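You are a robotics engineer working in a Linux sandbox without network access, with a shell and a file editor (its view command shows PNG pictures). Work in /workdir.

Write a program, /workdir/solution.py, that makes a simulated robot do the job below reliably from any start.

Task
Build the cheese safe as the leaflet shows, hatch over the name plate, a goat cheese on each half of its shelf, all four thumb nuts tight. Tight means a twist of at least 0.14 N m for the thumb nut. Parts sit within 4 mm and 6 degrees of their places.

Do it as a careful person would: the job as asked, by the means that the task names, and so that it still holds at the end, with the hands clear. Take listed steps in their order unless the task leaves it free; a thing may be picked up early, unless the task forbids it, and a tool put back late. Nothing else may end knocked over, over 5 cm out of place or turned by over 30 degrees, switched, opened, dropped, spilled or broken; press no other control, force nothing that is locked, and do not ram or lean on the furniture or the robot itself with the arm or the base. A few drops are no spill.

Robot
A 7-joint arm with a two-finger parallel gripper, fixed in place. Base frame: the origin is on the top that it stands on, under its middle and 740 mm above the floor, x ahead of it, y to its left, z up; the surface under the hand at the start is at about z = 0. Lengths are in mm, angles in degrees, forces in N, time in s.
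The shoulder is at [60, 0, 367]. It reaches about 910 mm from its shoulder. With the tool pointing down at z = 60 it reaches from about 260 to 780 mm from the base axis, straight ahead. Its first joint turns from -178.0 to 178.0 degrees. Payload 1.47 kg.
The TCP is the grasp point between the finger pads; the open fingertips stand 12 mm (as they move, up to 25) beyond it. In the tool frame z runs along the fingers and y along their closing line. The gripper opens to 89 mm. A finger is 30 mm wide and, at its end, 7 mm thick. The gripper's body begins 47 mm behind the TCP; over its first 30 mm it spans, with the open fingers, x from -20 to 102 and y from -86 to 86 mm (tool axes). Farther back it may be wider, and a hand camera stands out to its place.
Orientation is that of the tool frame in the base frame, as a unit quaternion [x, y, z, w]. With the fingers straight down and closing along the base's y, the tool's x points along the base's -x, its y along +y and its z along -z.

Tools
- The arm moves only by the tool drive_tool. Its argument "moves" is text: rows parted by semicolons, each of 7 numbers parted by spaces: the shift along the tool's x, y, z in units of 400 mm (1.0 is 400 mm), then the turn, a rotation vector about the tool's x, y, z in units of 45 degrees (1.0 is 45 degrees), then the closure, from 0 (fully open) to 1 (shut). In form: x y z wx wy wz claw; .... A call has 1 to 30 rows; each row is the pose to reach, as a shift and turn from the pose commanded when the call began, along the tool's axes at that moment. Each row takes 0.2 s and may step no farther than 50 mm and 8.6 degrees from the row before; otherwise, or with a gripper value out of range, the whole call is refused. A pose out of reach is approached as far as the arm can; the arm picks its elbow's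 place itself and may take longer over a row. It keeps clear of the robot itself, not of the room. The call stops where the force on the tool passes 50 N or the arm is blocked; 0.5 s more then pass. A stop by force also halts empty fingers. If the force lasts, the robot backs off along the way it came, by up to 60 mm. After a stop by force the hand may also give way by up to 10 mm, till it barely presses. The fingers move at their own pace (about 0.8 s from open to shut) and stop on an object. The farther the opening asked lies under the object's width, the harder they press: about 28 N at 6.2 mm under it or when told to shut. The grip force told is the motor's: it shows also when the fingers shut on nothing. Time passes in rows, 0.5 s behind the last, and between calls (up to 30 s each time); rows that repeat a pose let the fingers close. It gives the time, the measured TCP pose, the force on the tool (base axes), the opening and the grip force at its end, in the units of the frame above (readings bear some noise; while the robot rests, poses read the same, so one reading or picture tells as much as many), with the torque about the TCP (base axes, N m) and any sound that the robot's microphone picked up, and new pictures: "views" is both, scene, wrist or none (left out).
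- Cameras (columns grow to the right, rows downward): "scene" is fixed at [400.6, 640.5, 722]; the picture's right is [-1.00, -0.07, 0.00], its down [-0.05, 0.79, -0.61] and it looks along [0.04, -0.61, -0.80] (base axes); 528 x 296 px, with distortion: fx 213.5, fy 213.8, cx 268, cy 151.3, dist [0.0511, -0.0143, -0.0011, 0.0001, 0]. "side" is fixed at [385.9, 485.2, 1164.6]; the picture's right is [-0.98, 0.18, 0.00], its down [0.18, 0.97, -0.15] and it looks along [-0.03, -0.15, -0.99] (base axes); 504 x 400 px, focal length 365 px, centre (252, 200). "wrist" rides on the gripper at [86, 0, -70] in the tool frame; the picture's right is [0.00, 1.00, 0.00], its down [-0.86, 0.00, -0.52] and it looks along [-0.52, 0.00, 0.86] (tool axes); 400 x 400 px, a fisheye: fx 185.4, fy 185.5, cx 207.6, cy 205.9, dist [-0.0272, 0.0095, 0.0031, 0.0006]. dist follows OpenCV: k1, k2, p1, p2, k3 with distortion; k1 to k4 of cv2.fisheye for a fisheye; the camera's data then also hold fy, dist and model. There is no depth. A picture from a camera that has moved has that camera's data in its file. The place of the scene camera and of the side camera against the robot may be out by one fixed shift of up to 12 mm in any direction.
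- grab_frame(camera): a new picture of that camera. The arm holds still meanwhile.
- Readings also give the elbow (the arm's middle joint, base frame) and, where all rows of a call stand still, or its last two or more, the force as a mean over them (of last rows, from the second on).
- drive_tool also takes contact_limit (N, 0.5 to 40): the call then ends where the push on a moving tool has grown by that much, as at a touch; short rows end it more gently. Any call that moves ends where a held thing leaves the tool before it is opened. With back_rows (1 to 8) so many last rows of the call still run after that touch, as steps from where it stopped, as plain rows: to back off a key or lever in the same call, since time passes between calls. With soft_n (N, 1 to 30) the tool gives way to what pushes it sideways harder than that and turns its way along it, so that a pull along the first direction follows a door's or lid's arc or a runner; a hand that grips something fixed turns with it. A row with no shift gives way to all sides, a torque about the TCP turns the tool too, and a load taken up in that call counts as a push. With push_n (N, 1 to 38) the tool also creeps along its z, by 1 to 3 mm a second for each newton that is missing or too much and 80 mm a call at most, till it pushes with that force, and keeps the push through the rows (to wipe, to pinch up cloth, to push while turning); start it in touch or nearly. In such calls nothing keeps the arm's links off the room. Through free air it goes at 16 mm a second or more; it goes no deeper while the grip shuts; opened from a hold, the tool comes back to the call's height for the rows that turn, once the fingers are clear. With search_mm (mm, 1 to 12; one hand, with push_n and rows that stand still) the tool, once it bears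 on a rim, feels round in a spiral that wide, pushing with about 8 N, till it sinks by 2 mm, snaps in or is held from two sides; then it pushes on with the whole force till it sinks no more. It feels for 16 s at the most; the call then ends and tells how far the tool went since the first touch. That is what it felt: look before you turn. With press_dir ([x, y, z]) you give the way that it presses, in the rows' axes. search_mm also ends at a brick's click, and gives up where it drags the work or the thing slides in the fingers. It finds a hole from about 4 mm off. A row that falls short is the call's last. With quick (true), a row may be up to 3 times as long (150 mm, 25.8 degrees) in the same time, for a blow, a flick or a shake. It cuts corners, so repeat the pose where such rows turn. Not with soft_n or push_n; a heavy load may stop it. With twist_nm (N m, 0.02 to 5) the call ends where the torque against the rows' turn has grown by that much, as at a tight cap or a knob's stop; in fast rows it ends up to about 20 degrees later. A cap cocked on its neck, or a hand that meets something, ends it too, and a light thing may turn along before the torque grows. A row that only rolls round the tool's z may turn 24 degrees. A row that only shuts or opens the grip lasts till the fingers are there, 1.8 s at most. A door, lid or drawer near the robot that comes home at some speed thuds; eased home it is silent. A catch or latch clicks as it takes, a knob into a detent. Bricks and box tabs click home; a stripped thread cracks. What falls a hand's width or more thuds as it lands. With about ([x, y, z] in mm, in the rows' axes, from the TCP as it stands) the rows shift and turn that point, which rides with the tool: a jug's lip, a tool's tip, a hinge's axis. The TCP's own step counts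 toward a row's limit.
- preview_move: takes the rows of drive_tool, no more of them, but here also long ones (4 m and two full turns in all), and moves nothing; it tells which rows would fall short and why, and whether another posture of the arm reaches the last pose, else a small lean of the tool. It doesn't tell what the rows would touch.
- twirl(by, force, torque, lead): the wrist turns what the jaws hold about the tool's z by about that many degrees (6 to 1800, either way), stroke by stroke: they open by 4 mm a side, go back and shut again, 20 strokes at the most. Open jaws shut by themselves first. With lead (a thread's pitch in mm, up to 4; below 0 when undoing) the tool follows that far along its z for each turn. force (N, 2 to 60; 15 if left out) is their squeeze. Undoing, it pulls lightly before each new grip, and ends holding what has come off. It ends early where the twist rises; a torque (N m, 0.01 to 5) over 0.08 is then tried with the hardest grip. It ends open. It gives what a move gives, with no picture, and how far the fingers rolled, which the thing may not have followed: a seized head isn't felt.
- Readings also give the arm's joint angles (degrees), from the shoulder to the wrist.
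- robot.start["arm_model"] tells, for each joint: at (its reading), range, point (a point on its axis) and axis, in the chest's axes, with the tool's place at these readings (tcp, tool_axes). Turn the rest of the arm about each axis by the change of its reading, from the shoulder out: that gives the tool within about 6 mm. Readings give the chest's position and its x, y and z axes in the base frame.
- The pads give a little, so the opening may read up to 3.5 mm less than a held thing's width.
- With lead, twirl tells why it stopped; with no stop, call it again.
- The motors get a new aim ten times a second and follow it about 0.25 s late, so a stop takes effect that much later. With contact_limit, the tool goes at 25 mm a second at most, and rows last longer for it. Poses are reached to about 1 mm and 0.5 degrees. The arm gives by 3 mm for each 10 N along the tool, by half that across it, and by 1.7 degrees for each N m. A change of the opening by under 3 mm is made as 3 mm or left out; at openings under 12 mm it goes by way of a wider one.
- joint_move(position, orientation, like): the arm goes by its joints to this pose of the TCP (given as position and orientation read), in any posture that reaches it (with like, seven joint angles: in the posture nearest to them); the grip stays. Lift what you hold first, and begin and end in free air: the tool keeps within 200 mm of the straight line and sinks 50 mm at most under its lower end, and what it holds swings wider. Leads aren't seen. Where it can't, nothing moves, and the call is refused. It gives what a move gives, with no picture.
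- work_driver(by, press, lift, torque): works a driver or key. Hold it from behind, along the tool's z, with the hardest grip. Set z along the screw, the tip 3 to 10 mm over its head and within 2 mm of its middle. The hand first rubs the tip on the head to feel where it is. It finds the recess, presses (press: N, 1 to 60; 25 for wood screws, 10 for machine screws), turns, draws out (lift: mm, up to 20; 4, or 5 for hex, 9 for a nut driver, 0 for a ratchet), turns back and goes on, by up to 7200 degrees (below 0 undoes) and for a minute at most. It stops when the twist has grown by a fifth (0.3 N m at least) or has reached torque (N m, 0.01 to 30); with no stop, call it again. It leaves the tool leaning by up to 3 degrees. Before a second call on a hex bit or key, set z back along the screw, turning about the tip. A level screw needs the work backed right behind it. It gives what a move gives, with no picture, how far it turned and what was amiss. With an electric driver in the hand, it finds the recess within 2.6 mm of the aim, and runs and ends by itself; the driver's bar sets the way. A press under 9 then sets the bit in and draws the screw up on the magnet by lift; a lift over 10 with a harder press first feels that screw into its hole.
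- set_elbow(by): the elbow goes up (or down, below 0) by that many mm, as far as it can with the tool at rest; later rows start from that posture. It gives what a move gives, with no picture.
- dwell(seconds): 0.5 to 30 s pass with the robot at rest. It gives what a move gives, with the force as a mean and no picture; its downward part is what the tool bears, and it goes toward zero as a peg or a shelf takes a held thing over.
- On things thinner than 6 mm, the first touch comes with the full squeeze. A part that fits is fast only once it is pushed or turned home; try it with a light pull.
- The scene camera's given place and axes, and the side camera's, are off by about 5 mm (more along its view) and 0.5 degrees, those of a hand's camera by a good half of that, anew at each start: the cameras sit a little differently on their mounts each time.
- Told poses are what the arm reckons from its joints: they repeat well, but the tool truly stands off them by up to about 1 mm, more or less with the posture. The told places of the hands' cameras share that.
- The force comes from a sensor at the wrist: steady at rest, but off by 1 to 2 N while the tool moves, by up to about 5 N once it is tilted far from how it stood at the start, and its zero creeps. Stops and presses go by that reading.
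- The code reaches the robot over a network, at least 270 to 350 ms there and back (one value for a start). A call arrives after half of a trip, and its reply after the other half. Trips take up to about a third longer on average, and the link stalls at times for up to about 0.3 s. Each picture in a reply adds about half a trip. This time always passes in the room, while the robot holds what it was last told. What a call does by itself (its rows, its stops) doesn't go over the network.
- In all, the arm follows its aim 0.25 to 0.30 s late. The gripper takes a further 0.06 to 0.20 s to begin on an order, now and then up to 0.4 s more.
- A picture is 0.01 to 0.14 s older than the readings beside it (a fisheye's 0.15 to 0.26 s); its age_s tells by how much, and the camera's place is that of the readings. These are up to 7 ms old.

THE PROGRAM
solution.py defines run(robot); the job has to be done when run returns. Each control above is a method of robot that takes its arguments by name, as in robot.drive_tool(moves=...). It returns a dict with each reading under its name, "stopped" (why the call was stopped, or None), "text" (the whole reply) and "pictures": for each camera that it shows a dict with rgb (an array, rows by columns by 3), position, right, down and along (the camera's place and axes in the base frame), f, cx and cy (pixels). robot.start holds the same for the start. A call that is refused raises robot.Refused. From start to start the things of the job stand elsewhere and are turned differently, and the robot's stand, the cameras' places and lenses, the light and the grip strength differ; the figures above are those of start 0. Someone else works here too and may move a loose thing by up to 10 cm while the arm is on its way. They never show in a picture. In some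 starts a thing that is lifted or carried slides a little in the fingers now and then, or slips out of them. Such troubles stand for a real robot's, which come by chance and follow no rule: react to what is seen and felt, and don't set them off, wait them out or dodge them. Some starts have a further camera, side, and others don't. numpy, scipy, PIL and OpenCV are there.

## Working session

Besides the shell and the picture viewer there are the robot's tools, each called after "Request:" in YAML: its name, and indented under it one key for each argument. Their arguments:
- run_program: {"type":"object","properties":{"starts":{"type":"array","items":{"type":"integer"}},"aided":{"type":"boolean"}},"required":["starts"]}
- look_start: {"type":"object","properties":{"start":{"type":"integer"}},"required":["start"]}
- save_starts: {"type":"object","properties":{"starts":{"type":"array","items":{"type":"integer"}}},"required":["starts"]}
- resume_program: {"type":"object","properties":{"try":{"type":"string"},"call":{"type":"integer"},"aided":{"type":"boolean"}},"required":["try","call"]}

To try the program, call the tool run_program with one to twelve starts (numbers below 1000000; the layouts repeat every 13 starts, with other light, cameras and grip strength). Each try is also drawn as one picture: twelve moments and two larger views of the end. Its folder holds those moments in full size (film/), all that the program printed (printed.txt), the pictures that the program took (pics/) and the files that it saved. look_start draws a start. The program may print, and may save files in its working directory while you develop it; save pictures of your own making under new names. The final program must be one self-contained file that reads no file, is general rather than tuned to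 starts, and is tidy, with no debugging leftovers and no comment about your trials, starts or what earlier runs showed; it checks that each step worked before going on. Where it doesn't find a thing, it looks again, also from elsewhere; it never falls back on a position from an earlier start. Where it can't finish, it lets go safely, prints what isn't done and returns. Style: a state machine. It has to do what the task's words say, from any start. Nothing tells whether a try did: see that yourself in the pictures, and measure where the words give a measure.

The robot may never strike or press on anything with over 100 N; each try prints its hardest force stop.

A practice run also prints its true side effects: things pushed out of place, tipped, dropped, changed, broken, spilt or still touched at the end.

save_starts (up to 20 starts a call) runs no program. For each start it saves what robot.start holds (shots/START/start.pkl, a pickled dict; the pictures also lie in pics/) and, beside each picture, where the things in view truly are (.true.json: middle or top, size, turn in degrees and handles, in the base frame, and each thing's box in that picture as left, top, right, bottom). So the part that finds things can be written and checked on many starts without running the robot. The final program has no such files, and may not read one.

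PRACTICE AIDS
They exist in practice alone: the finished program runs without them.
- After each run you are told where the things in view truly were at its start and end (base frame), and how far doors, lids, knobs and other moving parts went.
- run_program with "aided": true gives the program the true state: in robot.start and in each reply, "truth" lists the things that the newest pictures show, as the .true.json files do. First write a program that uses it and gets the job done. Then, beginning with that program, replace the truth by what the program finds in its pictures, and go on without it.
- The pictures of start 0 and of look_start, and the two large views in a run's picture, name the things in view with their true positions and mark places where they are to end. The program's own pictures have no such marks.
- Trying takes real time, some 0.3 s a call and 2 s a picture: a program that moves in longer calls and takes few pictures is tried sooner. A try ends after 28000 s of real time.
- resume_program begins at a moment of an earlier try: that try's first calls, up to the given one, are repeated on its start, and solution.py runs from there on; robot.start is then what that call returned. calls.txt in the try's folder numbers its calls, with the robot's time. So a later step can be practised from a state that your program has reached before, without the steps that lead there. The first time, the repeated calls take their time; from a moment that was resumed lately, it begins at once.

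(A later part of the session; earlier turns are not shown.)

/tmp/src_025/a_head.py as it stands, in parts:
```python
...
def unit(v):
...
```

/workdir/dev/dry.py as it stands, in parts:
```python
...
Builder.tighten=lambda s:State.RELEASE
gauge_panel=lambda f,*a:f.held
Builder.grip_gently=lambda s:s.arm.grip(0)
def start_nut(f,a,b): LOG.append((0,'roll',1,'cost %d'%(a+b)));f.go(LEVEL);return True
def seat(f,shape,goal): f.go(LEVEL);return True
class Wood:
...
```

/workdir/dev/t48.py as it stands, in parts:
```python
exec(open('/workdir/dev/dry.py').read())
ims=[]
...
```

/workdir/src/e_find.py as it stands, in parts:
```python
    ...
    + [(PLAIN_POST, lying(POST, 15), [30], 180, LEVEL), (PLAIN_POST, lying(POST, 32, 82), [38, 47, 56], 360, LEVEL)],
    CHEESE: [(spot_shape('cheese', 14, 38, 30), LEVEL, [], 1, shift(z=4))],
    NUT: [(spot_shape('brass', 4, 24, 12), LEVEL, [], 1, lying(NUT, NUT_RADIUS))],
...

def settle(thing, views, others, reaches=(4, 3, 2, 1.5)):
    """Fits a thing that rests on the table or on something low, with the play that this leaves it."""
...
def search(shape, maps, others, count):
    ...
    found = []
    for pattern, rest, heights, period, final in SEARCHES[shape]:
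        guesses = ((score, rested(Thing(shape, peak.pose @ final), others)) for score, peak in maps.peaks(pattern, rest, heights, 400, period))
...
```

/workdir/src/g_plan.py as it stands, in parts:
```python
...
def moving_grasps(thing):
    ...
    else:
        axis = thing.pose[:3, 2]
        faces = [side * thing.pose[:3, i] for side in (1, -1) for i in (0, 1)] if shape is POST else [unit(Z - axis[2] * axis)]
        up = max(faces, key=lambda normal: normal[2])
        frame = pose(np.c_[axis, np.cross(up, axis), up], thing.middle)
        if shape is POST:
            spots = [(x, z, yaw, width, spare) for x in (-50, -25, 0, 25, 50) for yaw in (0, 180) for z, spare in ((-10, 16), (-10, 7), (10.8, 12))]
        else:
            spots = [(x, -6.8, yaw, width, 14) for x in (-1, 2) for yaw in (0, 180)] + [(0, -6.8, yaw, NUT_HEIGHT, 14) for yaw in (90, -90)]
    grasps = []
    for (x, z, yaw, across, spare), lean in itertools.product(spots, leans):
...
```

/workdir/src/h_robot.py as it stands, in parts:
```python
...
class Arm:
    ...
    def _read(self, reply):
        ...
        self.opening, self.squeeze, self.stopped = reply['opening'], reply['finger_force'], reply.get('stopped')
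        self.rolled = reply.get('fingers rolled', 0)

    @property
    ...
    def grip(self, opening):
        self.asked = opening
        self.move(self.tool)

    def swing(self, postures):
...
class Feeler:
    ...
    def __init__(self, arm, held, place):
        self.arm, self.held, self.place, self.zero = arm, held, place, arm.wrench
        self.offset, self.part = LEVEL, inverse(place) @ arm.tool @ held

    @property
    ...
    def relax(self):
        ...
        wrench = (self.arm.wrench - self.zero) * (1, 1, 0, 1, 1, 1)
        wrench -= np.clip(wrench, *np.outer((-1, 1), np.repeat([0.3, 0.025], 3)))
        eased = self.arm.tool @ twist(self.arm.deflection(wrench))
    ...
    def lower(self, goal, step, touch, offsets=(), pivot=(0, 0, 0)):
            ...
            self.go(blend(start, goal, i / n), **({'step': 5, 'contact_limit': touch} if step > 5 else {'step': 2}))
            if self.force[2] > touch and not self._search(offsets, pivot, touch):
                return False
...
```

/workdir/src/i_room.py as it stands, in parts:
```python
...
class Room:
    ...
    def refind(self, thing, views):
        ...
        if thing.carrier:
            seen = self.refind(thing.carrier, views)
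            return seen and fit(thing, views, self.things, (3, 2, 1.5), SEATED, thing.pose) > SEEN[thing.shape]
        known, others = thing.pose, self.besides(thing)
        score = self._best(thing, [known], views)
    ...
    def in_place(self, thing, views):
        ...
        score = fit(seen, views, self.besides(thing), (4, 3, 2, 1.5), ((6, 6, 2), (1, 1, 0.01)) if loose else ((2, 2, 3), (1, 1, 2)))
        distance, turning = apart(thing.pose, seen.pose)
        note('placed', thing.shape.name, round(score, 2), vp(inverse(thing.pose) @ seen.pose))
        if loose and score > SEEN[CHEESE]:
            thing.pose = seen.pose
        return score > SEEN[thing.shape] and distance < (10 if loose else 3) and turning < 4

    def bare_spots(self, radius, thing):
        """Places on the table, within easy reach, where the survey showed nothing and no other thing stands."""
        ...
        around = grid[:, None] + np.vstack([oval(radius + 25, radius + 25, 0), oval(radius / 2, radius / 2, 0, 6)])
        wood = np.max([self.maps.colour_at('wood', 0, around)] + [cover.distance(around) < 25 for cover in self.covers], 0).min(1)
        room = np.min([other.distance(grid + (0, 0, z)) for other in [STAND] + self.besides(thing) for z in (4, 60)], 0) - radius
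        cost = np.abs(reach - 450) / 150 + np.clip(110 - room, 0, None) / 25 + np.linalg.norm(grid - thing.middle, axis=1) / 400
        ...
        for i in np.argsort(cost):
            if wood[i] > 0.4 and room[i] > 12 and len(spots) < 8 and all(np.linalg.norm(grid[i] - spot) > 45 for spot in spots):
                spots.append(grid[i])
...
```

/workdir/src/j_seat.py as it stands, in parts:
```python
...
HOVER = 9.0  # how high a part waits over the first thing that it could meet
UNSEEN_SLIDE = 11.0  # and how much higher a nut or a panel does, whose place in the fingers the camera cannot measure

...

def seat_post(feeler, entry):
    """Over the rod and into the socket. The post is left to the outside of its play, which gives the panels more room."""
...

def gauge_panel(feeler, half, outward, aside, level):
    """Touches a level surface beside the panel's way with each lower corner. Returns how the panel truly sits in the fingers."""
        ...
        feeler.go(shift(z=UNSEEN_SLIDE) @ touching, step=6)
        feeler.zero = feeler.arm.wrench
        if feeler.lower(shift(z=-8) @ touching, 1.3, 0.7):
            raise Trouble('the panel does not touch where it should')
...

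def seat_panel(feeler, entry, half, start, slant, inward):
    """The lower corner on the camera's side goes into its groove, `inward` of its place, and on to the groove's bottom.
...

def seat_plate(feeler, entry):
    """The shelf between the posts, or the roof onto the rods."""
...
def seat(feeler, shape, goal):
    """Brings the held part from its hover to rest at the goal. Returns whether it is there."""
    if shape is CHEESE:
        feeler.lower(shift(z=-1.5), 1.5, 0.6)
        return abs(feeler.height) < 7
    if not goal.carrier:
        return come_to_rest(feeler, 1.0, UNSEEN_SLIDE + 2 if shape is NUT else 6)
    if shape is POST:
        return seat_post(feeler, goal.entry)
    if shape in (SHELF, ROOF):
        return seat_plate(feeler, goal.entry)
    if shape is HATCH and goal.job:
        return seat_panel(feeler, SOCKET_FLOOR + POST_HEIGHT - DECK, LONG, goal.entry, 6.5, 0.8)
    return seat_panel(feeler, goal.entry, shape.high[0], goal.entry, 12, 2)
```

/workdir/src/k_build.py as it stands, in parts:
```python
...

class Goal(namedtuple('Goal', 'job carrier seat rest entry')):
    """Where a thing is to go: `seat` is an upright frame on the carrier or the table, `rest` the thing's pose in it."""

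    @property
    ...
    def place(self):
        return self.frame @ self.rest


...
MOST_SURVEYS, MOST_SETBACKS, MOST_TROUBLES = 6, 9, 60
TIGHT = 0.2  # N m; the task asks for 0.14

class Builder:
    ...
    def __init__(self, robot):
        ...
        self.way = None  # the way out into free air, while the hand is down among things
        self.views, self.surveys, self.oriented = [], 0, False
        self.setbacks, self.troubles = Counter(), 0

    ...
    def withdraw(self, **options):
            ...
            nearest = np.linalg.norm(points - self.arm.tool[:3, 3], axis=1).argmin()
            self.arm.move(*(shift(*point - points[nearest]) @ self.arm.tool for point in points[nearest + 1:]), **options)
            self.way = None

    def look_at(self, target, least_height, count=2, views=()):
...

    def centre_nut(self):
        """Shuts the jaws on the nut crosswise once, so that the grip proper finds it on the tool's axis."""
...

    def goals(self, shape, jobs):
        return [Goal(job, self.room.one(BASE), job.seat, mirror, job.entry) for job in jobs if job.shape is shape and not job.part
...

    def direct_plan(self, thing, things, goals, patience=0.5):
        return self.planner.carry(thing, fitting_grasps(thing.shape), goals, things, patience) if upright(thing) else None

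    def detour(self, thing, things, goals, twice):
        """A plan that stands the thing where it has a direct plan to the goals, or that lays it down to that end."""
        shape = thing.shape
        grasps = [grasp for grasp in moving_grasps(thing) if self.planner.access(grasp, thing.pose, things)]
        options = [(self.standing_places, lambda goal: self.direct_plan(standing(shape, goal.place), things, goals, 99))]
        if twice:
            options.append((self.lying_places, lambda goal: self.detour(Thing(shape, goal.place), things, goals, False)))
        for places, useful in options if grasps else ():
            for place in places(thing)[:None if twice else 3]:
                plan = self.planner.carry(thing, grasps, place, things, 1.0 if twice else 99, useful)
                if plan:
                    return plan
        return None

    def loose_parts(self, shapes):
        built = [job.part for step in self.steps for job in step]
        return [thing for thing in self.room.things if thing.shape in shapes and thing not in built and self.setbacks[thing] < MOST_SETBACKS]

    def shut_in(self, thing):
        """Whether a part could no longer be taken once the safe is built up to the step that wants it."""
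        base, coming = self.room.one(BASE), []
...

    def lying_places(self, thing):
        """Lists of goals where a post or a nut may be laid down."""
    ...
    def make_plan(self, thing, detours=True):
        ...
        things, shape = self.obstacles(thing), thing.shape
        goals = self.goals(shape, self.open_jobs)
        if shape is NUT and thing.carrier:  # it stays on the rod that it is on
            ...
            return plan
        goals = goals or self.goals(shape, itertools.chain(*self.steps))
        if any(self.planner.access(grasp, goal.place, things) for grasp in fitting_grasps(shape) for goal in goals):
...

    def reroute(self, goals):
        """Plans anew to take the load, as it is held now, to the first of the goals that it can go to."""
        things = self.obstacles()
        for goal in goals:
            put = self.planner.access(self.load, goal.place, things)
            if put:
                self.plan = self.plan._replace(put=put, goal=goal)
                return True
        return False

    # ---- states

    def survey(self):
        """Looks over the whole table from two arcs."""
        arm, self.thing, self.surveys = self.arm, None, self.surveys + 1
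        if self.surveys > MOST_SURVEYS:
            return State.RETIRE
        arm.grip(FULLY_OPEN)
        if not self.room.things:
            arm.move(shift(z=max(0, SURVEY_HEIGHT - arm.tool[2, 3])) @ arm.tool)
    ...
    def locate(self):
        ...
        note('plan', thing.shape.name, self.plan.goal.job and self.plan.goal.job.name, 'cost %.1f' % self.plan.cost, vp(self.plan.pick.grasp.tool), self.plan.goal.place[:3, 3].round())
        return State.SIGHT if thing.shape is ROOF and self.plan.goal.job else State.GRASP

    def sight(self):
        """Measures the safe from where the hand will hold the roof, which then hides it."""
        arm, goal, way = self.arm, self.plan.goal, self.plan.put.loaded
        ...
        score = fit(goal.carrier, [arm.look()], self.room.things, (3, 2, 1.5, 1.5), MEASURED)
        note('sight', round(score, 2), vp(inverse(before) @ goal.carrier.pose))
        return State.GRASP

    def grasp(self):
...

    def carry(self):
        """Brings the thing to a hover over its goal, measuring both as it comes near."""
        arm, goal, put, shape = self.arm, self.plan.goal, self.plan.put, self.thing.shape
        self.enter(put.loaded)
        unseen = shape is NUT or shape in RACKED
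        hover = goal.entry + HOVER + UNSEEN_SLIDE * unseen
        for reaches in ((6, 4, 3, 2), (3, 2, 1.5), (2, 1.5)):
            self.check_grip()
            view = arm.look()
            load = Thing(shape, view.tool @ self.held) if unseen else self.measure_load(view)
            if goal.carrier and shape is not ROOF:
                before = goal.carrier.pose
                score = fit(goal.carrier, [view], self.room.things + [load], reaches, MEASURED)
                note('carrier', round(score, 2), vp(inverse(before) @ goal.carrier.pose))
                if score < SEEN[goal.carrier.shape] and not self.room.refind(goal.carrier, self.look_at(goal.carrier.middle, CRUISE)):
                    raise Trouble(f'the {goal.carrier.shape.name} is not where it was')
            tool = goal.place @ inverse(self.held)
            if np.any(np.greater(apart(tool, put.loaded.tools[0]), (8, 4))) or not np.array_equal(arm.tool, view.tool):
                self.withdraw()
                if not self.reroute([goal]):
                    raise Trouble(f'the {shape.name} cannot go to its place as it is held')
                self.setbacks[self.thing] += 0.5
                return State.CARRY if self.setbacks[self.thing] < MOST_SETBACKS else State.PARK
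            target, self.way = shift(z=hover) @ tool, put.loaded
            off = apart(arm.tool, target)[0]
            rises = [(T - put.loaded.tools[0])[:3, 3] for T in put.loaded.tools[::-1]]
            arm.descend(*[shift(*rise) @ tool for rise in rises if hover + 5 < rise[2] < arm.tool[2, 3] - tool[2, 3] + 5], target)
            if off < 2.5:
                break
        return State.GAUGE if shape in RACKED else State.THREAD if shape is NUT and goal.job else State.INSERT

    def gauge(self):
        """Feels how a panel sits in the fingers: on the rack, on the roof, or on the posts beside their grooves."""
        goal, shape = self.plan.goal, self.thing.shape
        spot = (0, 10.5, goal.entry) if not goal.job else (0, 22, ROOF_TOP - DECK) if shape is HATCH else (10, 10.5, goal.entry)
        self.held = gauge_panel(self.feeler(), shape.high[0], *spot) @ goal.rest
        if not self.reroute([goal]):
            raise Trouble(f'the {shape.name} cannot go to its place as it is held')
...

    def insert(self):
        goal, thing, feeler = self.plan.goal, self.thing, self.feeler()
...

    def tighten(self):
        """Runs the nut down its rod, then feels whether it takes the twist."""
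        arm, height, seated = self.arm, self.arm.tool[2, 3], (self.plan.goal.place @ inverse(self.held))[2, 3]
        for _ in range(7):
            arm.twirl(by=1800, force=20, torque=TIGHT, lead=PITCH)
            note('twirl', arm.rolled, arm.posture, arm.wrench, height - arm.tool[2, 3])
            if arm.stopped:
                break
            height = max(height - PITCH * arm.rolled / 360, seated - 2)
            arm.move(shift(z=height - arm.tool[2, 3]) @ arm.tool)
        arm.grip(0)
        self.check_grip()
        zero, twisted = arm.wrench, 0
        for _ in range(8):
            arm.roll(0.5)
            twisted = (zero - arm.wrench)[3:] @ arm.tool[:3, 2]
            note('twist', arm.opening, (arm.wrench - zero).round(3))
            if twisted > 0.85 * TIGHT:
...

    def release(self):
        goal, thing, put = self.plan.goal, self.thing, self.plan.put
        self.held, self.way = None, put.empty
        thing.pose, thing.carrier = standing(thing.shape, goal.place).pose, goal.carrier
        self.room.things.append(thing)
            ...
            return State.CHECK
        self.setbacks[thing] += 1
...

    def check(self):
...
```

```bash
cd /workdir; for f in runs/025_*/trace.txt; do echo -n "${f:14:2}: "; grep "\] gauge" $f | awk '{gsub(/[()]/,"");printf "%s/%s ",$5,$7}'; echo -n " | posts: "; grep -A12 "plan post.*post cost" $f | grep "in hand" | awk '{gsub(/[()]/,"");printf "%.0f/%.0f ",$7,$9}'; echo; done | cut -c1-260
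```

```text
65: 0.3/-0.48 1.4/-0.87 0.33/0.12 1.21/-0.62 -0.68/0.52 0.2/0.14 1.12/0.01 -0.54/0.87 0.68/2.53  | posts: -0/-0 -0/-0 1/0 1/0 0/-0 0/-0 1/1 1/1 
67: 1.08/-0.32 1.01/-0.09 1.01/-0.1 -0.05/0.18 0.05/0.38 1.08/-0.18 1.14/-0.12 -2.05/-0.17 0.97/-0.58  | posts: 0/1 1/1 0/0 0/0 1/0 1/0 1/1 1/1 
68: 0.91/-0.43 0.97/-0.07 -1.65/1.8 -7.53/-0.22 0.74/-0.26 -6.59/4.73 0.79/-0.5 -4.79/-3.89  | posts: 1/0 1/0 1/-0 1/-0 5/2 5/2 0/-0 -1/-1 
69: 1.92/-0.64 0.5/0.04 -3.77/4.17 0.11/0.04 0.61/0.23 -1.99/0.49 -0.48/0.01 1.01/-0.17 -1.22/0.45 -1.55/-0.27  | posts: 4/1 4/1 0/0 0/0 0/-0 0/-0 2/0 2/0 
70: 0.31/1.76 -0.26/0.61 1.16/0.39 1.06/-0.61 0.77/-0.12 -0.02/-0.89 0.42/-0.27 -1.58/-0.61  | posts: -1/-0 -0/-0 -1/-0 -0/-0 0/1 0/1 1/1 1/1 
71: 1.19/-0.07 -3.81/-0.09 -0.3/3.69 -2.86/-5.37 -0.77/-0.38 -4.18/-4.84 -6.2/4.05 1.62/-0.69 -1.08/-4.29 2.02/-0.85 -3.82/6.74 2.69/-3.42 0.81/-0.56 1.52/4.44 -0.39/-0.81 0.34/-0.83 2.06/5.08 -2.94/1.65 1.13/-0.93 3.63/-2.19  | posts: 4/-0 5/-0 2/-0 2/0 -0/-0
72: 2.14/-0.61 0.61/0.13 -1.32/2.32 0.55/-0.47 -0.66/-0.23 0.71/-0.28 -0.07/-0.09 -1.69/0.01  | posts: 1/1 2/1 0/1 1/1 1/1 2/1 -0/1 0/1 
73: 1.37/-0.27 0.48/-0.94 1.12/-0.34  | posts: 1/-0 1/0 1/0 1/0 0/0 1/1 0/0 1/1 
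74: 0.81/-0.59 -5.05/-7.9 -0.63/3.27  | posts: 0/0 0/0 1/0 1/1 -1/0 -1/0 0/-0 0/-0 
75: 0.06/0.4 0.69/0.04 -0.82/0.02 1.38/-0.02 -1.06/-0.04 -0.45/-0.24 0.67/0.14 -0.49/-0.26 -1.36/-0.8  | posts: 0/0 0/0 -1/-0 -0/-0 0/1 0/0 1/1 1/1 
76: 0.94/-0.17 0.38/0.81 0.41/0.13  | posts: 0/0 1/0 0/-0 1/1 1/0 1/1 1/-0 2/-0 
77: 0.25/-0.22 0.32/0.12 0.71/-0.37 -0.66/-0.01 -0.26/0.28 -0.05/-0.64 0.34/-0.21 -1.41/-0.05  | posts: -0/0 -0/0 -0/0 0/0 0/0 0/0 1/1 1/1 
```

```bash
cd /workdir; python - <<'E'
import pickle,numpy as np
for run,cs in (('024_start56',(310,313,366,370)),('025_start69',(2180,2182,1796)),('025_start72',(1381,1560))):
    L=pickle.load(open('runs/%s/log.pkl'%run,'rb'))[0]
    for c,n,kw,d in L:
        if any(k-3<=c<=k+1 for k in cs) and isinstance(d,dict) and 'position' in d:
            ex={k:v for k,v in d.items() if k not in ('stopped', 'text', 'clock', 'position', 'orientation', 'force', 'mean force', 'wrist_torque', 'opening', 'finger_force', 'joint angles', 'elbow', "joints allow a turn about the tool's z of", 'chest position', 'chest axes', 'truth')}
            if d['opening']<40: print(run,c,n,d['clock'],d['position'],d['opening'],d['finger_force'],(d['stopped'] or '')[:20],ex or '')
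E
```

```text
024_start56 310 drive_tool 504.1 [365.9, 50.6, 135.1] 30.0 26.2  
024_start56 311 drive_tool 505.2 [365.9, 50.6, 135.1] 30.0 26.3  
024_start56 312 drive_tool 510.4 [366.6, 50.9, 355.4] 30.0 26.2  
024_start56 313 joint_move 512.7 [441.5, 78.8, 370.2] 0.0 14.9 the held thing left  {'heard': 'thud'}
024_start56 314 drive_tool 513.8 [441.1, 78.6, 370.0] 0.0 15.6  
024_start56 366 drive_tool 654.0 [403.2, 66.1, 33.0] 30.0 26.1  
024_start56 367 drive_tool 655.1 [404.1, 66.0, 33.1] 30.0 25.8  
024_start56 368 drive_tool 660.4 [403.1, 65.8, 252.9] 30.0 26.0  
024_start56 369 joint_move 663.0 [456.3, -25.9, 288.4] 30.0 25.8  
024_start56 370 joint_move 664.7 [467.5, -58.7, 301.7] 0.0 19.0 the held thing left  {'heard': 'thud, thud'}
024_start56 371 drive_tool 665.7 [467.7, -55.0, 301.2] 0.0 19.1  
025_start69 1793 drive_tool 3280.8 [384.8, -46.8, 33.0] 19.6 27.7  
025_start69 1794 drive_tool 3285.7 [385.5, -46.9, 232.5] 19.6 28.1  
025_start69 1795 joint_move 3288.9 [407.6, -59.1, 226.9] 19.6 27.9  
025_start69 1796 joint_move 3291.6 [417.1, -71.7, 237.7] 0.0 22.3 the held thing left  {'heard': 'thud'}
025_start69 1797 drive_tool 3292.8 [417.2, -70.1, 237.4] 0.0 22.2  
025_start69 2178 drive_tool 4262.6 [40.8, 371.1, 221.0] 21.6 0.0  
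025_start69 2179 drive_tool 4265.3 [40.7, 371.5, 185.0] 21.6 0.0  
025_start69 2180 drive_tool 4266.8 [40.7, 371.5, 185.1] 10.3 28.1  
025_start69 2181 drive_tool 4267.9 [40.7, 371.5, 185.1] 10.3 27.6  
025_start69 2182 drive_tool 4269.7 [40.5, 370.8, 233.9] 0.0 23.1 stopped in row 5: th {'stopped in row 5': 'the held thing left the tool; the commanded pose is now the measured one'}
025_start69 2183 drive_tool 4270.8 [40.5, 370.8, 233.9] 0.0 23.3  
025_start72 1378 drive_tool 2263.4 [127.9, 430.0, 31.8] 18.9 28.3  
025_start72 1379 drive_tool 2264.4 [127.9, 430.0, 31.8] 18.9 27.8  
025_start72 1380 drive_tool 2269.7 [127.7, 430.7, 251.3] 18.9 28.2  
025_start72 1381 joint_move 2272.0 [185.3, 468.5, 260.6] 0.0 21.1 the held thing left  {'heard': 'thud'}
025_start72 1382 drive_tool 2273.1 [185.3, 468.4, 260.5] 0.0 21.1  
025_start72 1557 drive_tool 2724.1 [628.2, -203.8, 32.2] 18.9 28.1  
025_start72 1558 drive_tool 2729.5 [627.9, -204.6, 251.9] 18.9 27.8  
025_start72 1559 joint_move 2732.4 [616.2, -204.3, 248.4] 18.9 28.2  
025_start72 1560 joint_move 2734.4 [613.3, -203.2, 248.9] 0.0 22.6 the held thing left  {'heard': 'thud'}
025_start72 1561 drive_tool 2735.5 [613.2, -203.9, 248.9] 0.0 22.6  
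```

```bash
cd /workdir; grep -n "^[a-z]" runs/025_start70/trace.txt | cut -c1-150; sed -n '/INSERT call 34[0-9]/,/CHECK/p' runs/025_start70/trace.txt | cut -c1-140 | head -30; python - <<'E'
import pickle,numpy as np
L=pickle.load(open('runs/025_start70/log.pkl','rb'))[0]
# scatter of mean force against single readings, in successive still calls
P=[(d['force'],d.get('mean force'),kw.get('moves','').count(';')+1) for c,n,kw,d in L if isinstance(d,dict) and n=='drive_tool' and 'mean force' in d]
D=np.array([np.subtract(a,b) for a,b,n in P]);print(len(P),D.std(0),np.bincount([p[2] for p in P]))
E
```

```text
119:insert: stopped in row 5: the force on the tool changed by as much as was asked; the commanded pose now lies on the row's line, as far along as th
192:grasp: the shelf is not where it was
520:the cheese safe is built
INSERT call 347 t 613 cpu 57
  [357] stopped drive_tool stopped in row 5: the force on the tool changed by as much as was asked; the commanded pose now lies on the ro
insert: stopped in row 5: the force on the tool changed by as much as was asked; the commanded pose now lies on the row's line, as far along
RECOVER call 357 t 628 cpu 57
CARRY call 360 t 636 cpu 57
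  [362] in hand 0.86 (-1.94 -0.18 1.12 0.12 0.7 1.65) 29.9 (0.86 0.86 0.86 0.49 0.36 0.47 0.22 0.86 0.45)
  [362] carrier 0.75 (-0.37 -0.4 0.09 -0.03 0.05 -0.03)
  [364] in hand 0.81 (-1.44 -0.21 0.65 0.17 0.63 1.64) 29.9 (0.81 0.81 0.81 0.5 0.4 0.49 0.33 0.81 0.49)
  [364] carrier 0.76 (0.36 -0.21 0.29 -0.1 -0.05 0.01)
INSERT call 365 t 643 cpu 57
  [390] rest True -0.1 (1.2 1 3.3)
  [390] seat True height -0.1 (1.77 -0.89 -0.03 0.17 -0.18 -0.11) (1.2 1 3.3)
RELEASE call 391 t 679 cpu 57
CHECK call 393 t 682 cpu 57
133 [0.14099005 0.14911373 0.36238567] [  0 133]
```

```bash
cd /workdir; cat > /tmp/e1.py <<'E'
exec(open('/workdir/dev/ed.py').read())
# ---- robot
sub('h_robot',"""        self.rolled = reply.get('fingers rolled', 0)
""","""        self.mean_force, self.rolled = reply.get('mean force', reply['force']), reply.get('fingers rolled', 0)
""")
sub('h_robot',"""        self.asked = opening
        self.move(self.tool)
""","""        self.asked, tool = opening, self.tool
        if not self.attempt(tool):  # a squeeze that eases can be taken for a loss of the load
            self.move(tool)

    def feel(self):
        \"\"\"Reads the force anew, as a mean at rest.\"\"\"
        self.move(self.tool)
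        self.wrench = np.r_[self.mean_force, self.wrench[3:]]
""")
sub('h_robot',"""        self.arm, self.held, self.place, self.zero = arm, held, place, arm.wrench
        self.offset, self.part = LEVEL, inverse(place) @ arm.tool @ held
""","""        self.arm, self.held, self.place, self.zero = arm, held, place, None
        self.offset, self.part = LEVEL, inverse(place) @ arm.tool @ held
        self.tare()

    def tare(self):
        self.arm.feel()
        self.zero = self.arm.wrench

    def bears(self, touch):
        \"\"\"Whether the part is pushed up with that force; a near thing is read a second time.\"\"\"
        if touch < self.force[2] < touch + 0.6:
            self.arm.feel()
        return self.force[2] > touch
""")
sub('h_robot',"np.repeat([0.3, 0.025], 3)","np.repeat([0.3, 0.06], 3)")
sub('h_robot',"            if self.force[2] > touch and not self._search(offsets, pivot, touch):","            if self.bears(touch) and not self._search(offsets, pivot, touch):")
# ---- seat
between('j_seat',"UNSEEN_SLIDE = 11.0","def seat_post",'''# and how much higher for the parts that may have slid in the fingers without the camera telling
UNSEEN_SLIDE = {NUT: 11.0, CHEESE: 11.0, LONG_SCREEN: 24.0, SHORT_SCREEN: 24.0, HATCH: 24.0}


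def come_to_rest(feeler, touch=3.0, tolerance=2.6):
    """Lowers the part until it is borne. Returns whether that is at the height of its place."""
    borne = not feeler.lower(shift(z=-tolerance - 4), 1.2, touch)
    note('rest', borne, round(feeler.height, 1), feeler.force.round(1))
    return borne and feeler.height < tolerance


''')
between('j_seat',"def gauge_panel","def seat_panel",'''def gauge_panel(feeler, shape, gripped, outward, aside, level):
    """Touches a level surface beside the panel's way with each lower corner.
    Returns how the panel sits in the fingers, if that is no longer as it was `gripped`."""
    hover, half, touches = feeler.part, shape.high[0], []
    beside = shift(y=aside) @ hover
    feeler.go(beside, step=6)
    for side in (1, -1):
        corner = (side * half, 0, 0)
        touching = shift(side * outward, aside, level) @ about(corner, turn(Y, side * math.degrees(8 / half)))
        feeler.go(shift(z=UNSEEN_SLIDE[shape]) @ touching, step=6)
        feeler.tare()
        if feeler.lower(shift(z=-14) @ touching, 1.3, 0.7):
            raise Trouble('the panel does not touch where it should')
        touches.append((inverse(feeler.place) @ feeler.arm.measured, corner))
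        feeler.go(shift(z=UNSEEN_SLIDE[shape] + 4) @ touching, step=6)
    feeler.go(beside, hover, offset=LEVEL, step=6)
    held = gripped
    for _ in range(4):
        sags = [apply(tool @ held, corner)[2] - level for tool, corner in touches]
        pad, pitch = apply(inverse(held), (0, 0, 14)), (sags[0] - sags[1]) / (2 * half)
        held = held @ shift(z=-np.mean(sags) - pitch * pad[0]) @ about(pad, turn(Y, math.degrees(pitch)))
    note('gauge', vp(inverse(gripped) @ held))
    return held if np.any(np.greater(apart(gripped, held), (3.2, 1.3))) else gripped


''')
between('j_seat',"def seat_panel","def seat_plate",'''def seat_panel(feeler, entry, half, start, slant, inward, drop):
    """The lower corner on the camera's side goes into its groove, `inward` of its place, and on to the groove's bottom.
    Then the other corner, which was `slant` higher, comes down. With a `drop`, the panel is left to slide that far by itself."""
    lead = np.sign(apply(inverse(feeler.held), CAMERA[:3, 3])[0])
    corner, sway = (lead * half, 0, 0), math.degrees(0.7 / (2 * half))
    slanted = about(corner, turn(Y, lead * math.degrees(slant / (2 * half))))
    feeler.go(shift(z=start + 4) @ slanted, offset=shift(-lead * inward), step=6)
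    feeler.tare()
    if not feeler.lower(shift(z=entry - 5) @ slanted, 1, 0.9, lattice((1.8, 0.7, 1), (3.7, 2.9, 0))):
        return False
    feeler.nudge(lead * X, 8, 1.0, 0.9, 0.2)
    return (feeler.lower(shift(z=entry - 5), 1.3, 0.9, lattice((0.6, 1, sway), (1.3, 0, 5.2 * sway)), corner)
            and feeler.lower(shift(z=entry - 10), 2, 2, lattice((0.6, 1, sway), (1.3, 0, 3.2 * sway)), corner)
            and feeler.lower(shift(z=max(drop, 5)), 13, 12) and (drop > 0 or come_to_rest(feeler, feeler.force[2] + 6, 5)))


''')
sub('j_seat',"        feeler.zero = feeler.arm.wrench\n        landed","        feeler.tare()\n        landed")
between('j_seat',"    if shape is CHEESE:\n        feeler.lower",None,'''    if shape is CHEESE:
        feeler.lower(shift(z=-1.5), 1.5, 0.6)
        return feeler.height < 15
    if not goal.carrier:  # a firm push stands a screen squarely on its edge
        return come_to_rest(feeler, 8.0 if shape in RACKED else 1.0, 14 if shape in UNSEEN_SLIDE else 6)
    if shape is POST:
        return seat_post(feeler, goal.entry)
    if shape in (SHELF, ROOF):
        return seat_plate(feeler, goal.entry)
    if shape is HATCH and goal.job:
        return seat_panel(feeler, SOCKET_FLOOR + POST_HEIGHT - DECK, LONG, goal.entry, 6.5, 0.8, goal.drop)
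    return seat_panel(feeler, goal.entry, shape.high[0], goal.entry, 12, 2, goal.drop)


''')
# ---- finding
sub('e_find',"    CHEESE: [(spot_shape(","    LONG_SCREEN: [(LONG_SCREEN, LEVEL, [SCREEN_HEIGHT], 180, LEVEL)],\n    SHORT_SCREEN: [(SHORT_SCREEN, LEVEL, [SCREEN_HEIGHT], 180, LEVEL)],\n    CHEESE: [(spot_shape(")
sub('e_find',"in SEARCHES[shape]:","in SEARCHES.get(shape, ()):")
sub('e_find',"def settle(",'''def turned_to_grooves(post, views, others):
    """An upright post's pose, turned by quarter turns until its grooves are where the views show darker or lighter stripes."""
    across, marks = np.r_[-9.5, -8.3, np.linspace(-4.6, 4.6, 9), 8.3, 9.5], np.zeros(4)
    strips = [([(12.9, POST_HEIGHT)], Z, 1)] + [([(15, z + i) for i in range(0, 25, 4)], X, 0.3) for z in range(10, 120, 25)]
    for side, view, (rows, normal, trust) in itertools.product(range(4), views, strips):
        T = post.pose @ turn(Z, 90 * side)
        points = apply(T, [(x, y, z) for x, z in rows for y in across])
        ray, pixels = view.eye - points.mean(0), view.project(points)
        if unit(ray) @ T[:3, :3] @ normal > 0.25 and view.shows(pixels).all() and view.open_to(points, others).all():
            shade = np.log(view.sample(pixels).sum(1) + 20).reshape(len(rows), -1).mean(0)
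            plain = np.interp(across, (-9, 9), (shade[:2].mean(), shade[-2:].mean()))
            contrast = np.abs(shade - plain)[2:-2].max() - 0.5 * abs(plain[0] - plain[-1])
            marks[side] += trust * min(1, (170 / np.linalg.norm(ray)) ** 2) * np.clip(contrast / 0.11 - 1, -1, 1)
    note('grooves', marks)
    return post.pose @ turn(Z, 90 * np.argmax(marks + np.roll(marks, -1) + (0.1, 0, 0, 0)))


def settle(''')
sub('i_room',"""            seen = self.refind(thing.carrier, views)
            return seen and fit(thing, views, self.things, (3, 2, 1.5), SEATED, thing.pose) > SEEN[thing.shape]
        known, others""","""            seen = self.refind(thing.carrier, views) and fit(thing, views, self.things, (3, 2, 1.5), SEATED, thing.pose) > SEEN[thing.shape]
        else:
            seen = self._refind_loose(thing, views)
        if seen and thing.shape is POST and upright(thing):
            thing.pose = turned_to_grooves(thing, views, self.besides(thing))
        return seen

    def _refind_loose(self, thing, views):
        known, others""")
sub('i_room',"""        distance, turning = apart(thing.pose, seen.pose)
""","""        if thing.shape is POST:
            seen.pose = turned_to_grooves(seen, views, self.besides(thing))
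        distance, turning = apart(thing.pose, seen.pose)
""")
sub('i_room',"distance < (10 if loose else 3)","distance < (12 if loose else 3)")
sub('i_room',"""        wood = np.max([self.maps.colour_at('wood', 0, around)] + [cover.distance(around) < 25 for cover in self.covers], 0).min(1)
""","""        bare = self._bare(around).all(1)
""")
sub('i_room',"if wood[i] > 0.4 and room[i]","if bare[i] and room[i]")
sub('i_room',"    def bare_spots(self, radius, thing):",'''    def _bare(self, points):
        return np.max([self.maps.colour_at('wood', 0, points)] + [cover.distance(points) < 25 for cover in self.covers], 0) > 0.4

    def has_room(self, thing, T):
        """Whether a thing would stand free on the bare table at that pose."""
        outline = apply(T, thing.shape.points)
        return (self._bare(outline * (1, 1, 0)).mean() > 0.95
                and all(other.distance(outline).min() > 12 for other in [STAND] + self.besides(thing)))

    def bare_spots(self, radius, thing):''')
# ---- planning
sub('g_plan',"""        axis = thing.pose[:3, 2]
        faces = [side * thing.pose[:3, i] for side in (1, -1) for i in (0, 1)] if shape is POST else [unit(Z - axis[2] * axis)]
        up = max(faces, key=lambda normal: normal[2])
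        frame = pose(np.c_[axis, np.cross(up, axis), up], thing.middle)
        if shape is POST:
            spots""","""        axis = thing.pose[:3, 2]
        if shape is POST:
            up = max((side * thing.pose[:3, i] for side in (1, -1) for i in (0, 1)), key=lambda normal: normal[2])
            frame = pose(np.c_[axis, np.cross(up, axis), up], thing.middle)
            spots""")
sub('g_plan',"""        else:
            spots = [(x, -6.8, yaw, width, 14)""","""        else:
            frame = flat(*thing.middle[:2], bearing(axis), max(thing.middle[2], NUT_RADIUS))
            spots = [(x, -6.8, yaw, width, 14)""")
# ---- the job
sub('k_build',"""class Goal(namedtuple('Goal', 'job carrier seat rest entry')):
    \"\"\"Where a thing is to go: `seat` is an upright frame on the carrier or the table, `rest` the thing's pose in it.\"\"\"
""","""class Goal(namedtuple('Goal', 'job carrier seat rest entry drop', defaults=[0])):
    \"\"\"Where a thing is to go: `seat` is an upright frame on the carrier or the table, `rest` the thing's pose in it.
    The thing is let go `drop` higher.\"\"\"
""")
sub('k_build',"""        return self.frame @ self.rest
""","""        return self.frame @ shift(z=self.drop) @ self.rest
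""")
sub('k_build',"""        self.views, self.surveys, self.oriented = [], 0, False
""","""        self.views, self.surveys, self.oriented, self.sighted = [], 0, False, False
""")
sub('k_build',"""            self.arm.move(*(shift(*point - points[nearest]) @ self.arm.tool for point in points[nearest + 1:]), **options)
            self.way = None
""","""            self.arm.attempt(*(shift(*point - points[nearest]) @ self.arm.tool for point in points[nearest + 1:]), **options)
            if nearest + 1 < len(points) and self.arm.stopped:
                raise Trouble(self.arm.stopped)
            self.way = None
""")
between('k_build',"    def goals(self, shape, jobs):","    def direct_plan",'''    def goals(self, thing, jobs):
        """The goals for a thing among the jobs whose places are still empty."""
        base, shape = self.room.one(BASE), thing.shape
        alike = [other for other in self.room.all(shape) if other is not thing]
        return [Goal(job, base, job.seat, mirror, job.entry) for job in jobs if job.shape is shape and not job.part
                and all(math.dist(other.middle, apply(base.pose @ job.seat, shape.middle)) > 20 for other in alike)
                for mirror in shape.mirrors if mirror[2, 2] > 0]

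''')
between('k_build',"    def detour(self","    def loose_parts",'''    def detour(self, thing, things, goals, twice):
        """A plan that stands the thing where it has a direct plan to the goals, or that lays it down to that end."""
        shape, early = thing.shape, all(job.shape is not thing.shape for job in self.open_jobs)

        def handy(goal):
            stood = standing(shape, goal.place)
            return self.direct_plan(stood, things, goals, 99) and not (early and self.shut_in(thing, stood))

        grasps = [grasp for grasp in moving_grasps(thing) if self.planner.access(grasp, thing.pose, things)]
        options = [(self.standing_places, handy)]
        if twice:
            options.append((self.lying_places, lambda goal: self.detour(Thing(shape, goal.place), things, goals, False)))
        for places, useful in options if grasps else ():
            for place in places(thing)[:None if twice else 3]:
                plan = self.planner.carry(thing, grasps, place, things, 1.0 if twice else 99, useful)
                if plan:
                    return plan
        return None

''')
between('k_build',"    def shut_in(self","    def lying_places",'''    def shut_in(self, thing, moved=None):
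        """Whether a part, where it is or `moved`, could no longer be taken once the safe is built up to the step that wants it."""
        base, coming, moved = self.room.one(BASE), [], moved or thing
        for step in self.steps:
            coming += [Thing(job.shape, base.pose @ job.seat) for job in step if not job.part]
            if step[0].shape is thing.shape:
                break
        things = Obstacles(self.room.besides(thing) + coming)
        return not any(self.planner.access(grasp, moved.pose, things) for grasp in moving_grasps(moved))

    def standing_places(self, thing):
        """Lists of goals, a list for each place, where a thing may be put down upright."""
        shape = thing.shape
        if shape is HATCH:
            rack = self.room.one(RACK)
            return [[Goal(None, rack, rack_seat(RACK_SLOTS[-1]), mirror, RACK_TOP - SLOT_FLOOR) for mirror in shape.mirrors]]
        rests = [turn(Z, yaw) @ mirror for yaw in range(0, 360, 30) for mirror in (shape.mirrors if shape is POST else [LEVEL])]
        return [[Goal(None, None, shift(*spot) @ turn(Z, 0), rest, 0) for rest in rests if shape in SMALL_PARTS or self.room.has_room(thing, shift(*spot) @ rest)]
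                for spot in self.room.bare_spots(max(shape.high[1], shape.high[0] / 2), thing)]

'''.replace(' @ turn(Z, 0)',''))
sub('k_build',"goals = self.goals(shape, self.open_jobs)","goals = self.goals(thing, self.open_jobs)")
sub('k_build',"self.goals(shape, itertools.chain(*self.steps))","self.goals(thing, itertools.chain(*self.steps))")
between('k_build',"    def reroute(self","    # ---- states",'''    def reroute(self, goals):
        """Plans anew to take the load, as it is held now, to the first of the goals that it can go to."""
        things = self.obstacles()
        for goal in goals:
            put = self.planner.access(self.load, goal.place, things)
            if put:
                self.plan = self.plan._replace(put=put, goal=goal)
                return True
        return False

    def keep_goal(self):
        """Plans anew for the same goal. Where that leaves the hand no room, a screen may be let go higher in its grooves."""
        goal, shape = self.plan.goal, self.thing.shape
        drops = (0, 8, 16, 24, 32) if goal.job and shape in RACKED else (0,)
        if not self.reroute(goal._replace(drop=drop) for drop in drops):
            raise Trouble(f'the {shape.name} cannot go to its place as it is held')
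        note('drop', self.plan.goal.drop)

''')
sub('k_build',"""        return State.SIGHT if thing.shape is ROOF and self.plan.goal.job else State.GRASP
""","""        self.sighted = False
        return State.SIGHT if thing.shape in (SHELF, ROOF) and self.plan.goal.job else State.GRASP
""")
sub('k_build',"will hold the roof, which then hides it","will hold the shelf or the roof, which then hides it")
sub('k_build',"""        note('sight', round(score, 2), vp(inverse(before) @ goal.carrier.pose))
""","""        note('sight', round(score, 2), vp(inverse(before) @ goal.carrier.pose))
        self.sighted = True
""")
between('k_build',"    def carry(self):","    def insert(self",'''    def carry(self):
        """Brings the thing to a hover over its goal, measuring both as it comes near."""
        arm, goal, put, shape = self.arm, self.plan.goal, self.plan.put, self.thing.shape
        self.enter(put.loaded)
        hover = goal.entry - goal.drop + HOVER + UNSEEN_SLIDE.get(shape, 0)
        for reaches in ((6, 4, 3, 2), (3, 2, 1.5), (2, 1.5)):
            self.check_grip()
            view = arm.look()
            load = Thing(shape, view.tool @ self.held) if shape in UNSEEN_SLIDE else self.measure_load(view)
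            if goal.carrier and shape is not ROOF:
                self.measure_carrier(view, load, reaches)
            tool = goal.place @ inverse(self.held)
            if np.any(np.greater(apart(tool, put.loaded.tools[0]), (8, 4))) or not np.array_equal(arm.tool, view.tool):
                self.withdraw()
                self.keep_goal()
                self.setbacks[self.thing] += 0.5
                return State.CARRY if self.setbacks[self.thing] < MOST_SETBACKS else State.PARK
            target, self.way = shift(z=hover) @ tool, put.loaded
            off = apart(arm.tool, target)[0]
            rises = [(T - put.loaded.tools[0])[:3, 3] for T in put.loaded.tools[::-1]]
            arm.descend(*[shift(*rise) @ tool for rise in rises if hover + 5 < rise[2] < arm.tool[2, 3] - tool[2, 3] + 5], target)
            if off < 2.5:
                break
        if shape in RACKED and goal.carrier:
            return State.GAUGE
        return State.THREAD if shape is NUT and goal.job else State.INSERT

    def gauge(self):
        """Feels how a panel sits in the fingers: on the rack, on the roof, or on the posts beside their grooves."""
        goal, shape, held = self.plan.goal, self.thing.shape, self.held
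        spot = (0, 10.5, goal.entry) if not goal.job else (0, 22, ROOF_TOP - DECK) if shape is HATCH else (10, 10.5, goal.entry)
        self.held = gauge_panel(self.feeler(), shape, inverse(goal.rest @ self.plan.pick.grasp.tool), *spot) @ goal.rest
        if not np.allclose(held, self.held):
            self.keep_goal()
        return State.INSERT

''')
sub('k_build',"    def centre_nut(self):",'''    def measure_carrier(self, view, load, reaches):
        """Measures what the load is to go into. If the view does not show it well, looks at it from elsewhere, once."""
        carrier = self.plan.goal.carrier
        known = carrier.pose
        score = fit(carrier, [view], self.room.things + [load], reaches, MEASURED)
        note('carrier', round(score, 2), vp(inverse(known) @ carrier.pose))
        if score < SEEN[carrier.shape]:
            self.room.put(carrier, known)
            if not self.sighted and not self.room.refind(carrier, self.look_at(carrier.middle, CRUISE)):
                raise Trouble(f'the {carrier.shape.name} is not where it was')
            self.sighted = True

    def centre_nut(self):''')
between('k_build',"    def tighten(self","    def release(self",'''    def tighten(self):
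        """Runs the nut down its rod, until the wrist has twice felt it take the twist."""
        arm, height, seated = self.arm, self.arm.tool[2, 3], (self.plan.goal.place @ inverse(self.held))[2, 3]
        felt = 0
        for torque in TWISTS:
            arm.twirl(by=180 if felt else 1800, force=20, torque=torque, lead=PITCH)
            note('twirl', arm.rolled, arm.posture, arm.wrench, height - arm.tool[2, 3])
            felt += 'torque' in (arm.stopped or '')
            if felt == 2:
                break
            height = max(height - PITCH * arm.rolled / 360, seated - 2)
            arm.move(shift(z=height - arm.tool[2, 3]) @ arm.tool)
        if not felt:
            raise Trouble('the nut does not get tight')
        return State.RELEASE

''')
sub('k_build',"TIGHT = 0.2  # N m; the task asks for 0.14","TWISTS = [0.2] * 6 + [0.17] * 2  # N m, the last ones for a weak grip; the task asks for 0.14")
sub('k_build',"standing(thing.shape, goal.place).pose, goal.carrier","standing(thing.shape, goal.frame @ goal.rest).pose, goal.carrier")
sub('k_build',"standing(thing.shape, plan.goal.place).pose, plan.goal.carrier","standing(thing.shape, plan.goal.frame @ plan.goal.rest).pose, plan.goal.carrier")
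sub('k_build',"""        self.setbacks[thing] += 1
        arm.attempt(arm.tool)
""","""        self.setbacks[thing] += 1
        self.sighted = self.sighted and thing.shape in (SHELF, ROOF)
        arm.attempt(arm.tool)
""")
sub('k_build',"        if views and thing.carrier and thing.shape not in RACKED:","        if views and thing.carrier:")
E
python /tmp/e1.py && grep -n "def support" -B2 -A22 src/d_vision.py | head -60; grep -n "^SEATED\|^MEASURED" src/*.py; cat dev/smoke.py | head -40; cat dev/replay.py
```

```text
274-
275-
276:def support(thing, views, others=(), tolerance=0.8):
277-    """The share of a thing's visible edges that the views bear out."""
278-    tolerance += 0.5 * bool(thing.shape.tint)
279-    matches = [Match(part, view, 1.5 * tolerance + 0.3, others) for part in with_riders(thing, others) for view in views]
280-    sums = sum((np.c_[m.agreement(tolerance), m.share].T @ np.c_[np.ones(m.count), m.telling] for m in matches), np.zeros((2, 2)))
281-    every, telling = sums[0] / (sums[1] + 4)
282-    return float(min(every, telling + 0.15))
283-
284-
285-def open_hand_shape():
286-    """The edges of the fully open hand that the wrist camera sees."""
287-    s = Shape('open hand', 2)
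288-    for a, b, step in (((-13.54, 44.26, 8), (-13.53, 44.15, -22), 2), ((-11, 44.55, 10.28), (9.99, 44.46, 10.15), 2),
289-                       ((14.52, 47.81, 10.83), (14.55, 51.21, 10.85), 1), ((16.04, 51.26, 9.52), (16.24, 51.24, -2.48), 2),
290-                       ((12.27, 55.12, -7.94), (12.04, 55.37, -24.93), 2), ((25.34, 2, -47.46), (24.94, 28, -47.59), 2),
291-                       ((25.04, 47.46, -56), (24.65, 48.71, -62.93), 1), ((25.38, 37.15, -48.62), (24.71, 43.83, -51), 1)):
292-        for side in (1, -1):
293-            s.line(np.multiply(a, (1, side, 1)), np.multiply(b, (1, side, 1)), step)
294-    return s
295-
296-
297-def calibrate(views, things=()):
298-    """Fits the camera's mount to the open hand, which stands still in all views, and to things that rest on the table."""
src/d_vision.py:249:MEASURED = ((2, 2, 0.7), (0.15, 0.15, 0.7))
src/d_vision.py:250:SEATED = ((1.5, 1, 0.5), (1, 0.3, 1))
# offline smoke test of the seat routines with a fake arm
exec(open('/workdir/dev/common.py').read())
class FA:
    wrench=np.zeros(6);tool=downward((400,0,200),0);n=0;floor=0;fast=False;rolled=0
    def move(s,*T,**o):
        for t in T:
            d=untwist(inverse(s.tool)@t)[5]; s.tool=t; z=(s.tool@held)[2,3]-s.floor
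            if z<0: s.rolled+=math.degrees(d); s.fast|=s.rolled>400
        s.n+=1;s.wrench=np.r_[0,0,(-z if s.fast else max(0,-z))/0.3,0,0,0]
    deflection=Arm.deflection
for st in leaflet_steps():
    j=st[0];g=fitting_grasps(j.shape)[0];held=inverse(g.tool);a=FA();a.tool=shift(400,0,j.entry+HOVER)@g.tool
    f=Feeler(a,held,shift(400))
    if j.shape is NUT: a.floor=6.3; print(start_nut(f,100,200),a.n,a.rolled)
    else: print(j.name,seat(f,j.shape,Goal(j,1,j.seat,LEVEL,j.entry)),a.n)

class GA(FA):
    measured=property(lambda s:s.tool)
    def move(s,*T,**o):
        s.tool=T[-1];s.n+=1;z=apply(s.tool@true,[[-half,0,0],[half,0,0]])[:,2].min()-100
        s.wrench=np.r_[0,0,max(0,-z)/0.5,0,0,0]
for sh in (SHORT_SCREEN,HATCH):
  for k,sl,sw in ((0,0,0),(50,5,4),(121,3,-5)):
    g=fitting_grasps(sh)[k];held=inverse(g.tool);half=sh.high[0];true=shift(z=14+sl)@turn(Y,sw)@shift(z=-14)@held
    a=GA();a.tool=shift(400,0,120)@g.tool;h=gauge_panel(Feeler(a,held,shift(400)),half,10,10.5,100);print(vp(inverse(true)@h),a.n)
# offline: run the survey on the recorded replies of a run; saves the state after it to dev/sv/<layout>.pkl
exec(open('/workdir/dev/common.py').read())
class Replay:
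    class Refused(Exception): pass
    def __init__(s,run):
        n=int(run.split('start')[1]); s.start=pickle.load(open('/workdir/shots/%d/start.pkl'%(n%13),'rb'))
        s.L=pickle.load(open('/workdir/runs/%s/log.pkl'%run,'rb'))[0]; s.tag=glob.glob('/workdir/runs/%s/tag_*'%run)[0].split('tag_')[1]
def survey_state(run):
    r=Replay(run); b=load_state('/workdir/runs/%s/st/0_SURVEY.pkl'%run,r)[0]
    op=pickle.load(open('/workdir/runs/%s/log.pkl'%run,'rb'))[1]; I=sorted(picture_index(r.tag))
    n=next((i+1 for i in range(len(I)-1) if i>20 and I[i+1]-I[i]>3),len(I))
    V=[View(find_picture((r.tag,c)),op[c],b.arm.mount) for c in I[:n]]
    calibrate(V); b.room.find_fixtures(V)
    calibrate(V,[t for t in b.room.things if t.shape in (BASE,ROOF,SHELF,TRAY)])
    b.room.find_leads(V); b.views=V; b.surveys=1
    b.arm._read([d for c,nm,kw,d in r.L if c<=I[n-1] and isinstance(d,dict) and 'position' in d][-1]); b.arm.tool=V[-1].tool; b.arm.asked=FULLY_OPEN
    return b
if __name__=='__main__' and len(sys.argv)>1:
    os.makedirs('/workdir/dev/sv',exist_ok=True)
    for run in sys.argv[1:]:
        print('==',run); b=survey_state(run); name_plate_score(b.room.one(BASE),b.views,b.room.things)
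        b.arm.robot=None; save_state(b,State.INSPECT,'/workdir/dev/sv/%d.pkl'%(int(run.split('start')[1])%13))
```

```bash
cd /workdir; cat > /tmp/e2.py <<'E'
exec(open('/workdir/dev/ed.py').read())
sub('k_build',"""            self.arm.attempt(*(shift(*point - points[nearest]) @ self.arm.tool for point in points[nearest + 1:]), **options)
            if nearest + 1 < len(points) and self.arm.stopped:
""","""            tools = [shift(*point - points[nearest]) @ self.arm.tool for point in points[nearest + 1:]]
            if not self.arm.attempt(*tools, **options) and self.arm.stopped:
""")
sub('i_room',"""        outline = apply(T, thing.shape.points)
        return (self._bare(outline * (1, 1, 0)).mean() > 0.95
                and all(other.distance(outline).min() > 12 for other in [STAND] + self.besides(thing)))
""","""        skin = Thing(thing.shape, T).skin
        return (self._bare(skin * (1, 1, 0)).mean() > 0.95
                and all(other.distance(skin).min() > 12 for other in [STAND] + self.besides(thing)))
""")
import re
s=open('/workdir/dev/smoke.py').read()
s=s.replace("    deflection=Arm.deflection","    deflection=Arm.deflection\n    def feel(s): pass").replace("gauge_panel(Feeler(a,held,shift(400)),half,10","gauge_panel(Feeler(a,held,shift(400)),sh,held,10").replace("(121,3,-5))","(121,9,-8))").replace("shift(400,0,120)","shift(400,0,133)").replace("j.entry+HOVER)","j.entry+HOVER+UNSEEN_SLIDE.get(j.shape,0))")
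open('/workdir/dev/smoke.py','w').write(s)
s=open('/workdir/dev/dry.py').read()
s=s.replace("gauge_panel=lambda f,*a:f.held","gauge_panel=lambda f,*a:f.held\nArm.feel=lambda s:None\nturned_to_grooves=lambda p,*a:p.pose\nBuilder.sighted=False")
open('/workdir/dev/dry.py','w').write(s)
E
python /tmp/e2.py; python dev/smoke.py 2>&1 | tail -32; cat > dev/t77.py <<'E'
exec(open('/workdir/dev/t76.py').read().replace("if __name__","if 0 and __name__"))
def note(*a): pass
bad=0;n=Counter()
for name,c,kind,th,V,O in dataset():
    if kind=='lying': continue
    n[kind]+=1
    a=apart(th.pose,turned_to_grooves(th,V,O))[1]
    if a>1: print(name,c,kind,round(a))
print(n)
E
timeout 550 python dev/t77.py
```

```text
  [0] rest True -0 (0 0 4.1)
front left post True 26
  [0] rest True 0 (0 0 6.7)
lower back screen True 48
  [0] rest True -0 (0 0 6)
shelf True 25
left cheese True 15
  [0] rest True 0 (0 0 6.7)
upper back screen True 43
  [0] rest True 0 (0 0 4.2)
roof True 21
  [0] pull 3.7 0
  [0] nut at True 6.3 (0 0 3) (0 0) (0 0) 100 200
  [0] pull 3.7 0
  [0] nut at True 6.3 (0 0 4.95) (-1.8 0) (-1.8 0) 100 200
  [0] pull 1 -3.33
True 57 599.9999999999999
  [0] rest True -0 (0 0 6.7)
hatch True 81
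  [0] gauge (-0 0 1.35 -0 0 0)
[ 0. -0.  0. -0. -0.  0.] 46
  [0] gauge (4.46 -0 -3.16 0 -4.43 0)
[ 0.04  0.    0.8  -0.   -0.43 -0.  ] 39
  [0] gauge (7.54 0 -7.68 0 -7.18 -0)
[-4.13  0.    1.35  0.    0.82  0.  ] 32
  [0] gauge (0 0 1.34 -0 -0 0)
[-0. -0.  0. -0. -0.  0.] 46
  [0] gauge (11.97 0 -3.13 0 -4.13 -0)
[ 0.    0.    0.57 -0.   -0.13 -0.  ] 39
  [0] gauge (13.97 -0 -8.86 0 -4.75 0)
[-12.96   0.     0.34   0.     3.25   0.  ] 30
025_start71 134 up 90
025_start71 177 placed 90
Counter({'up': 104, 'placed': 101})
```

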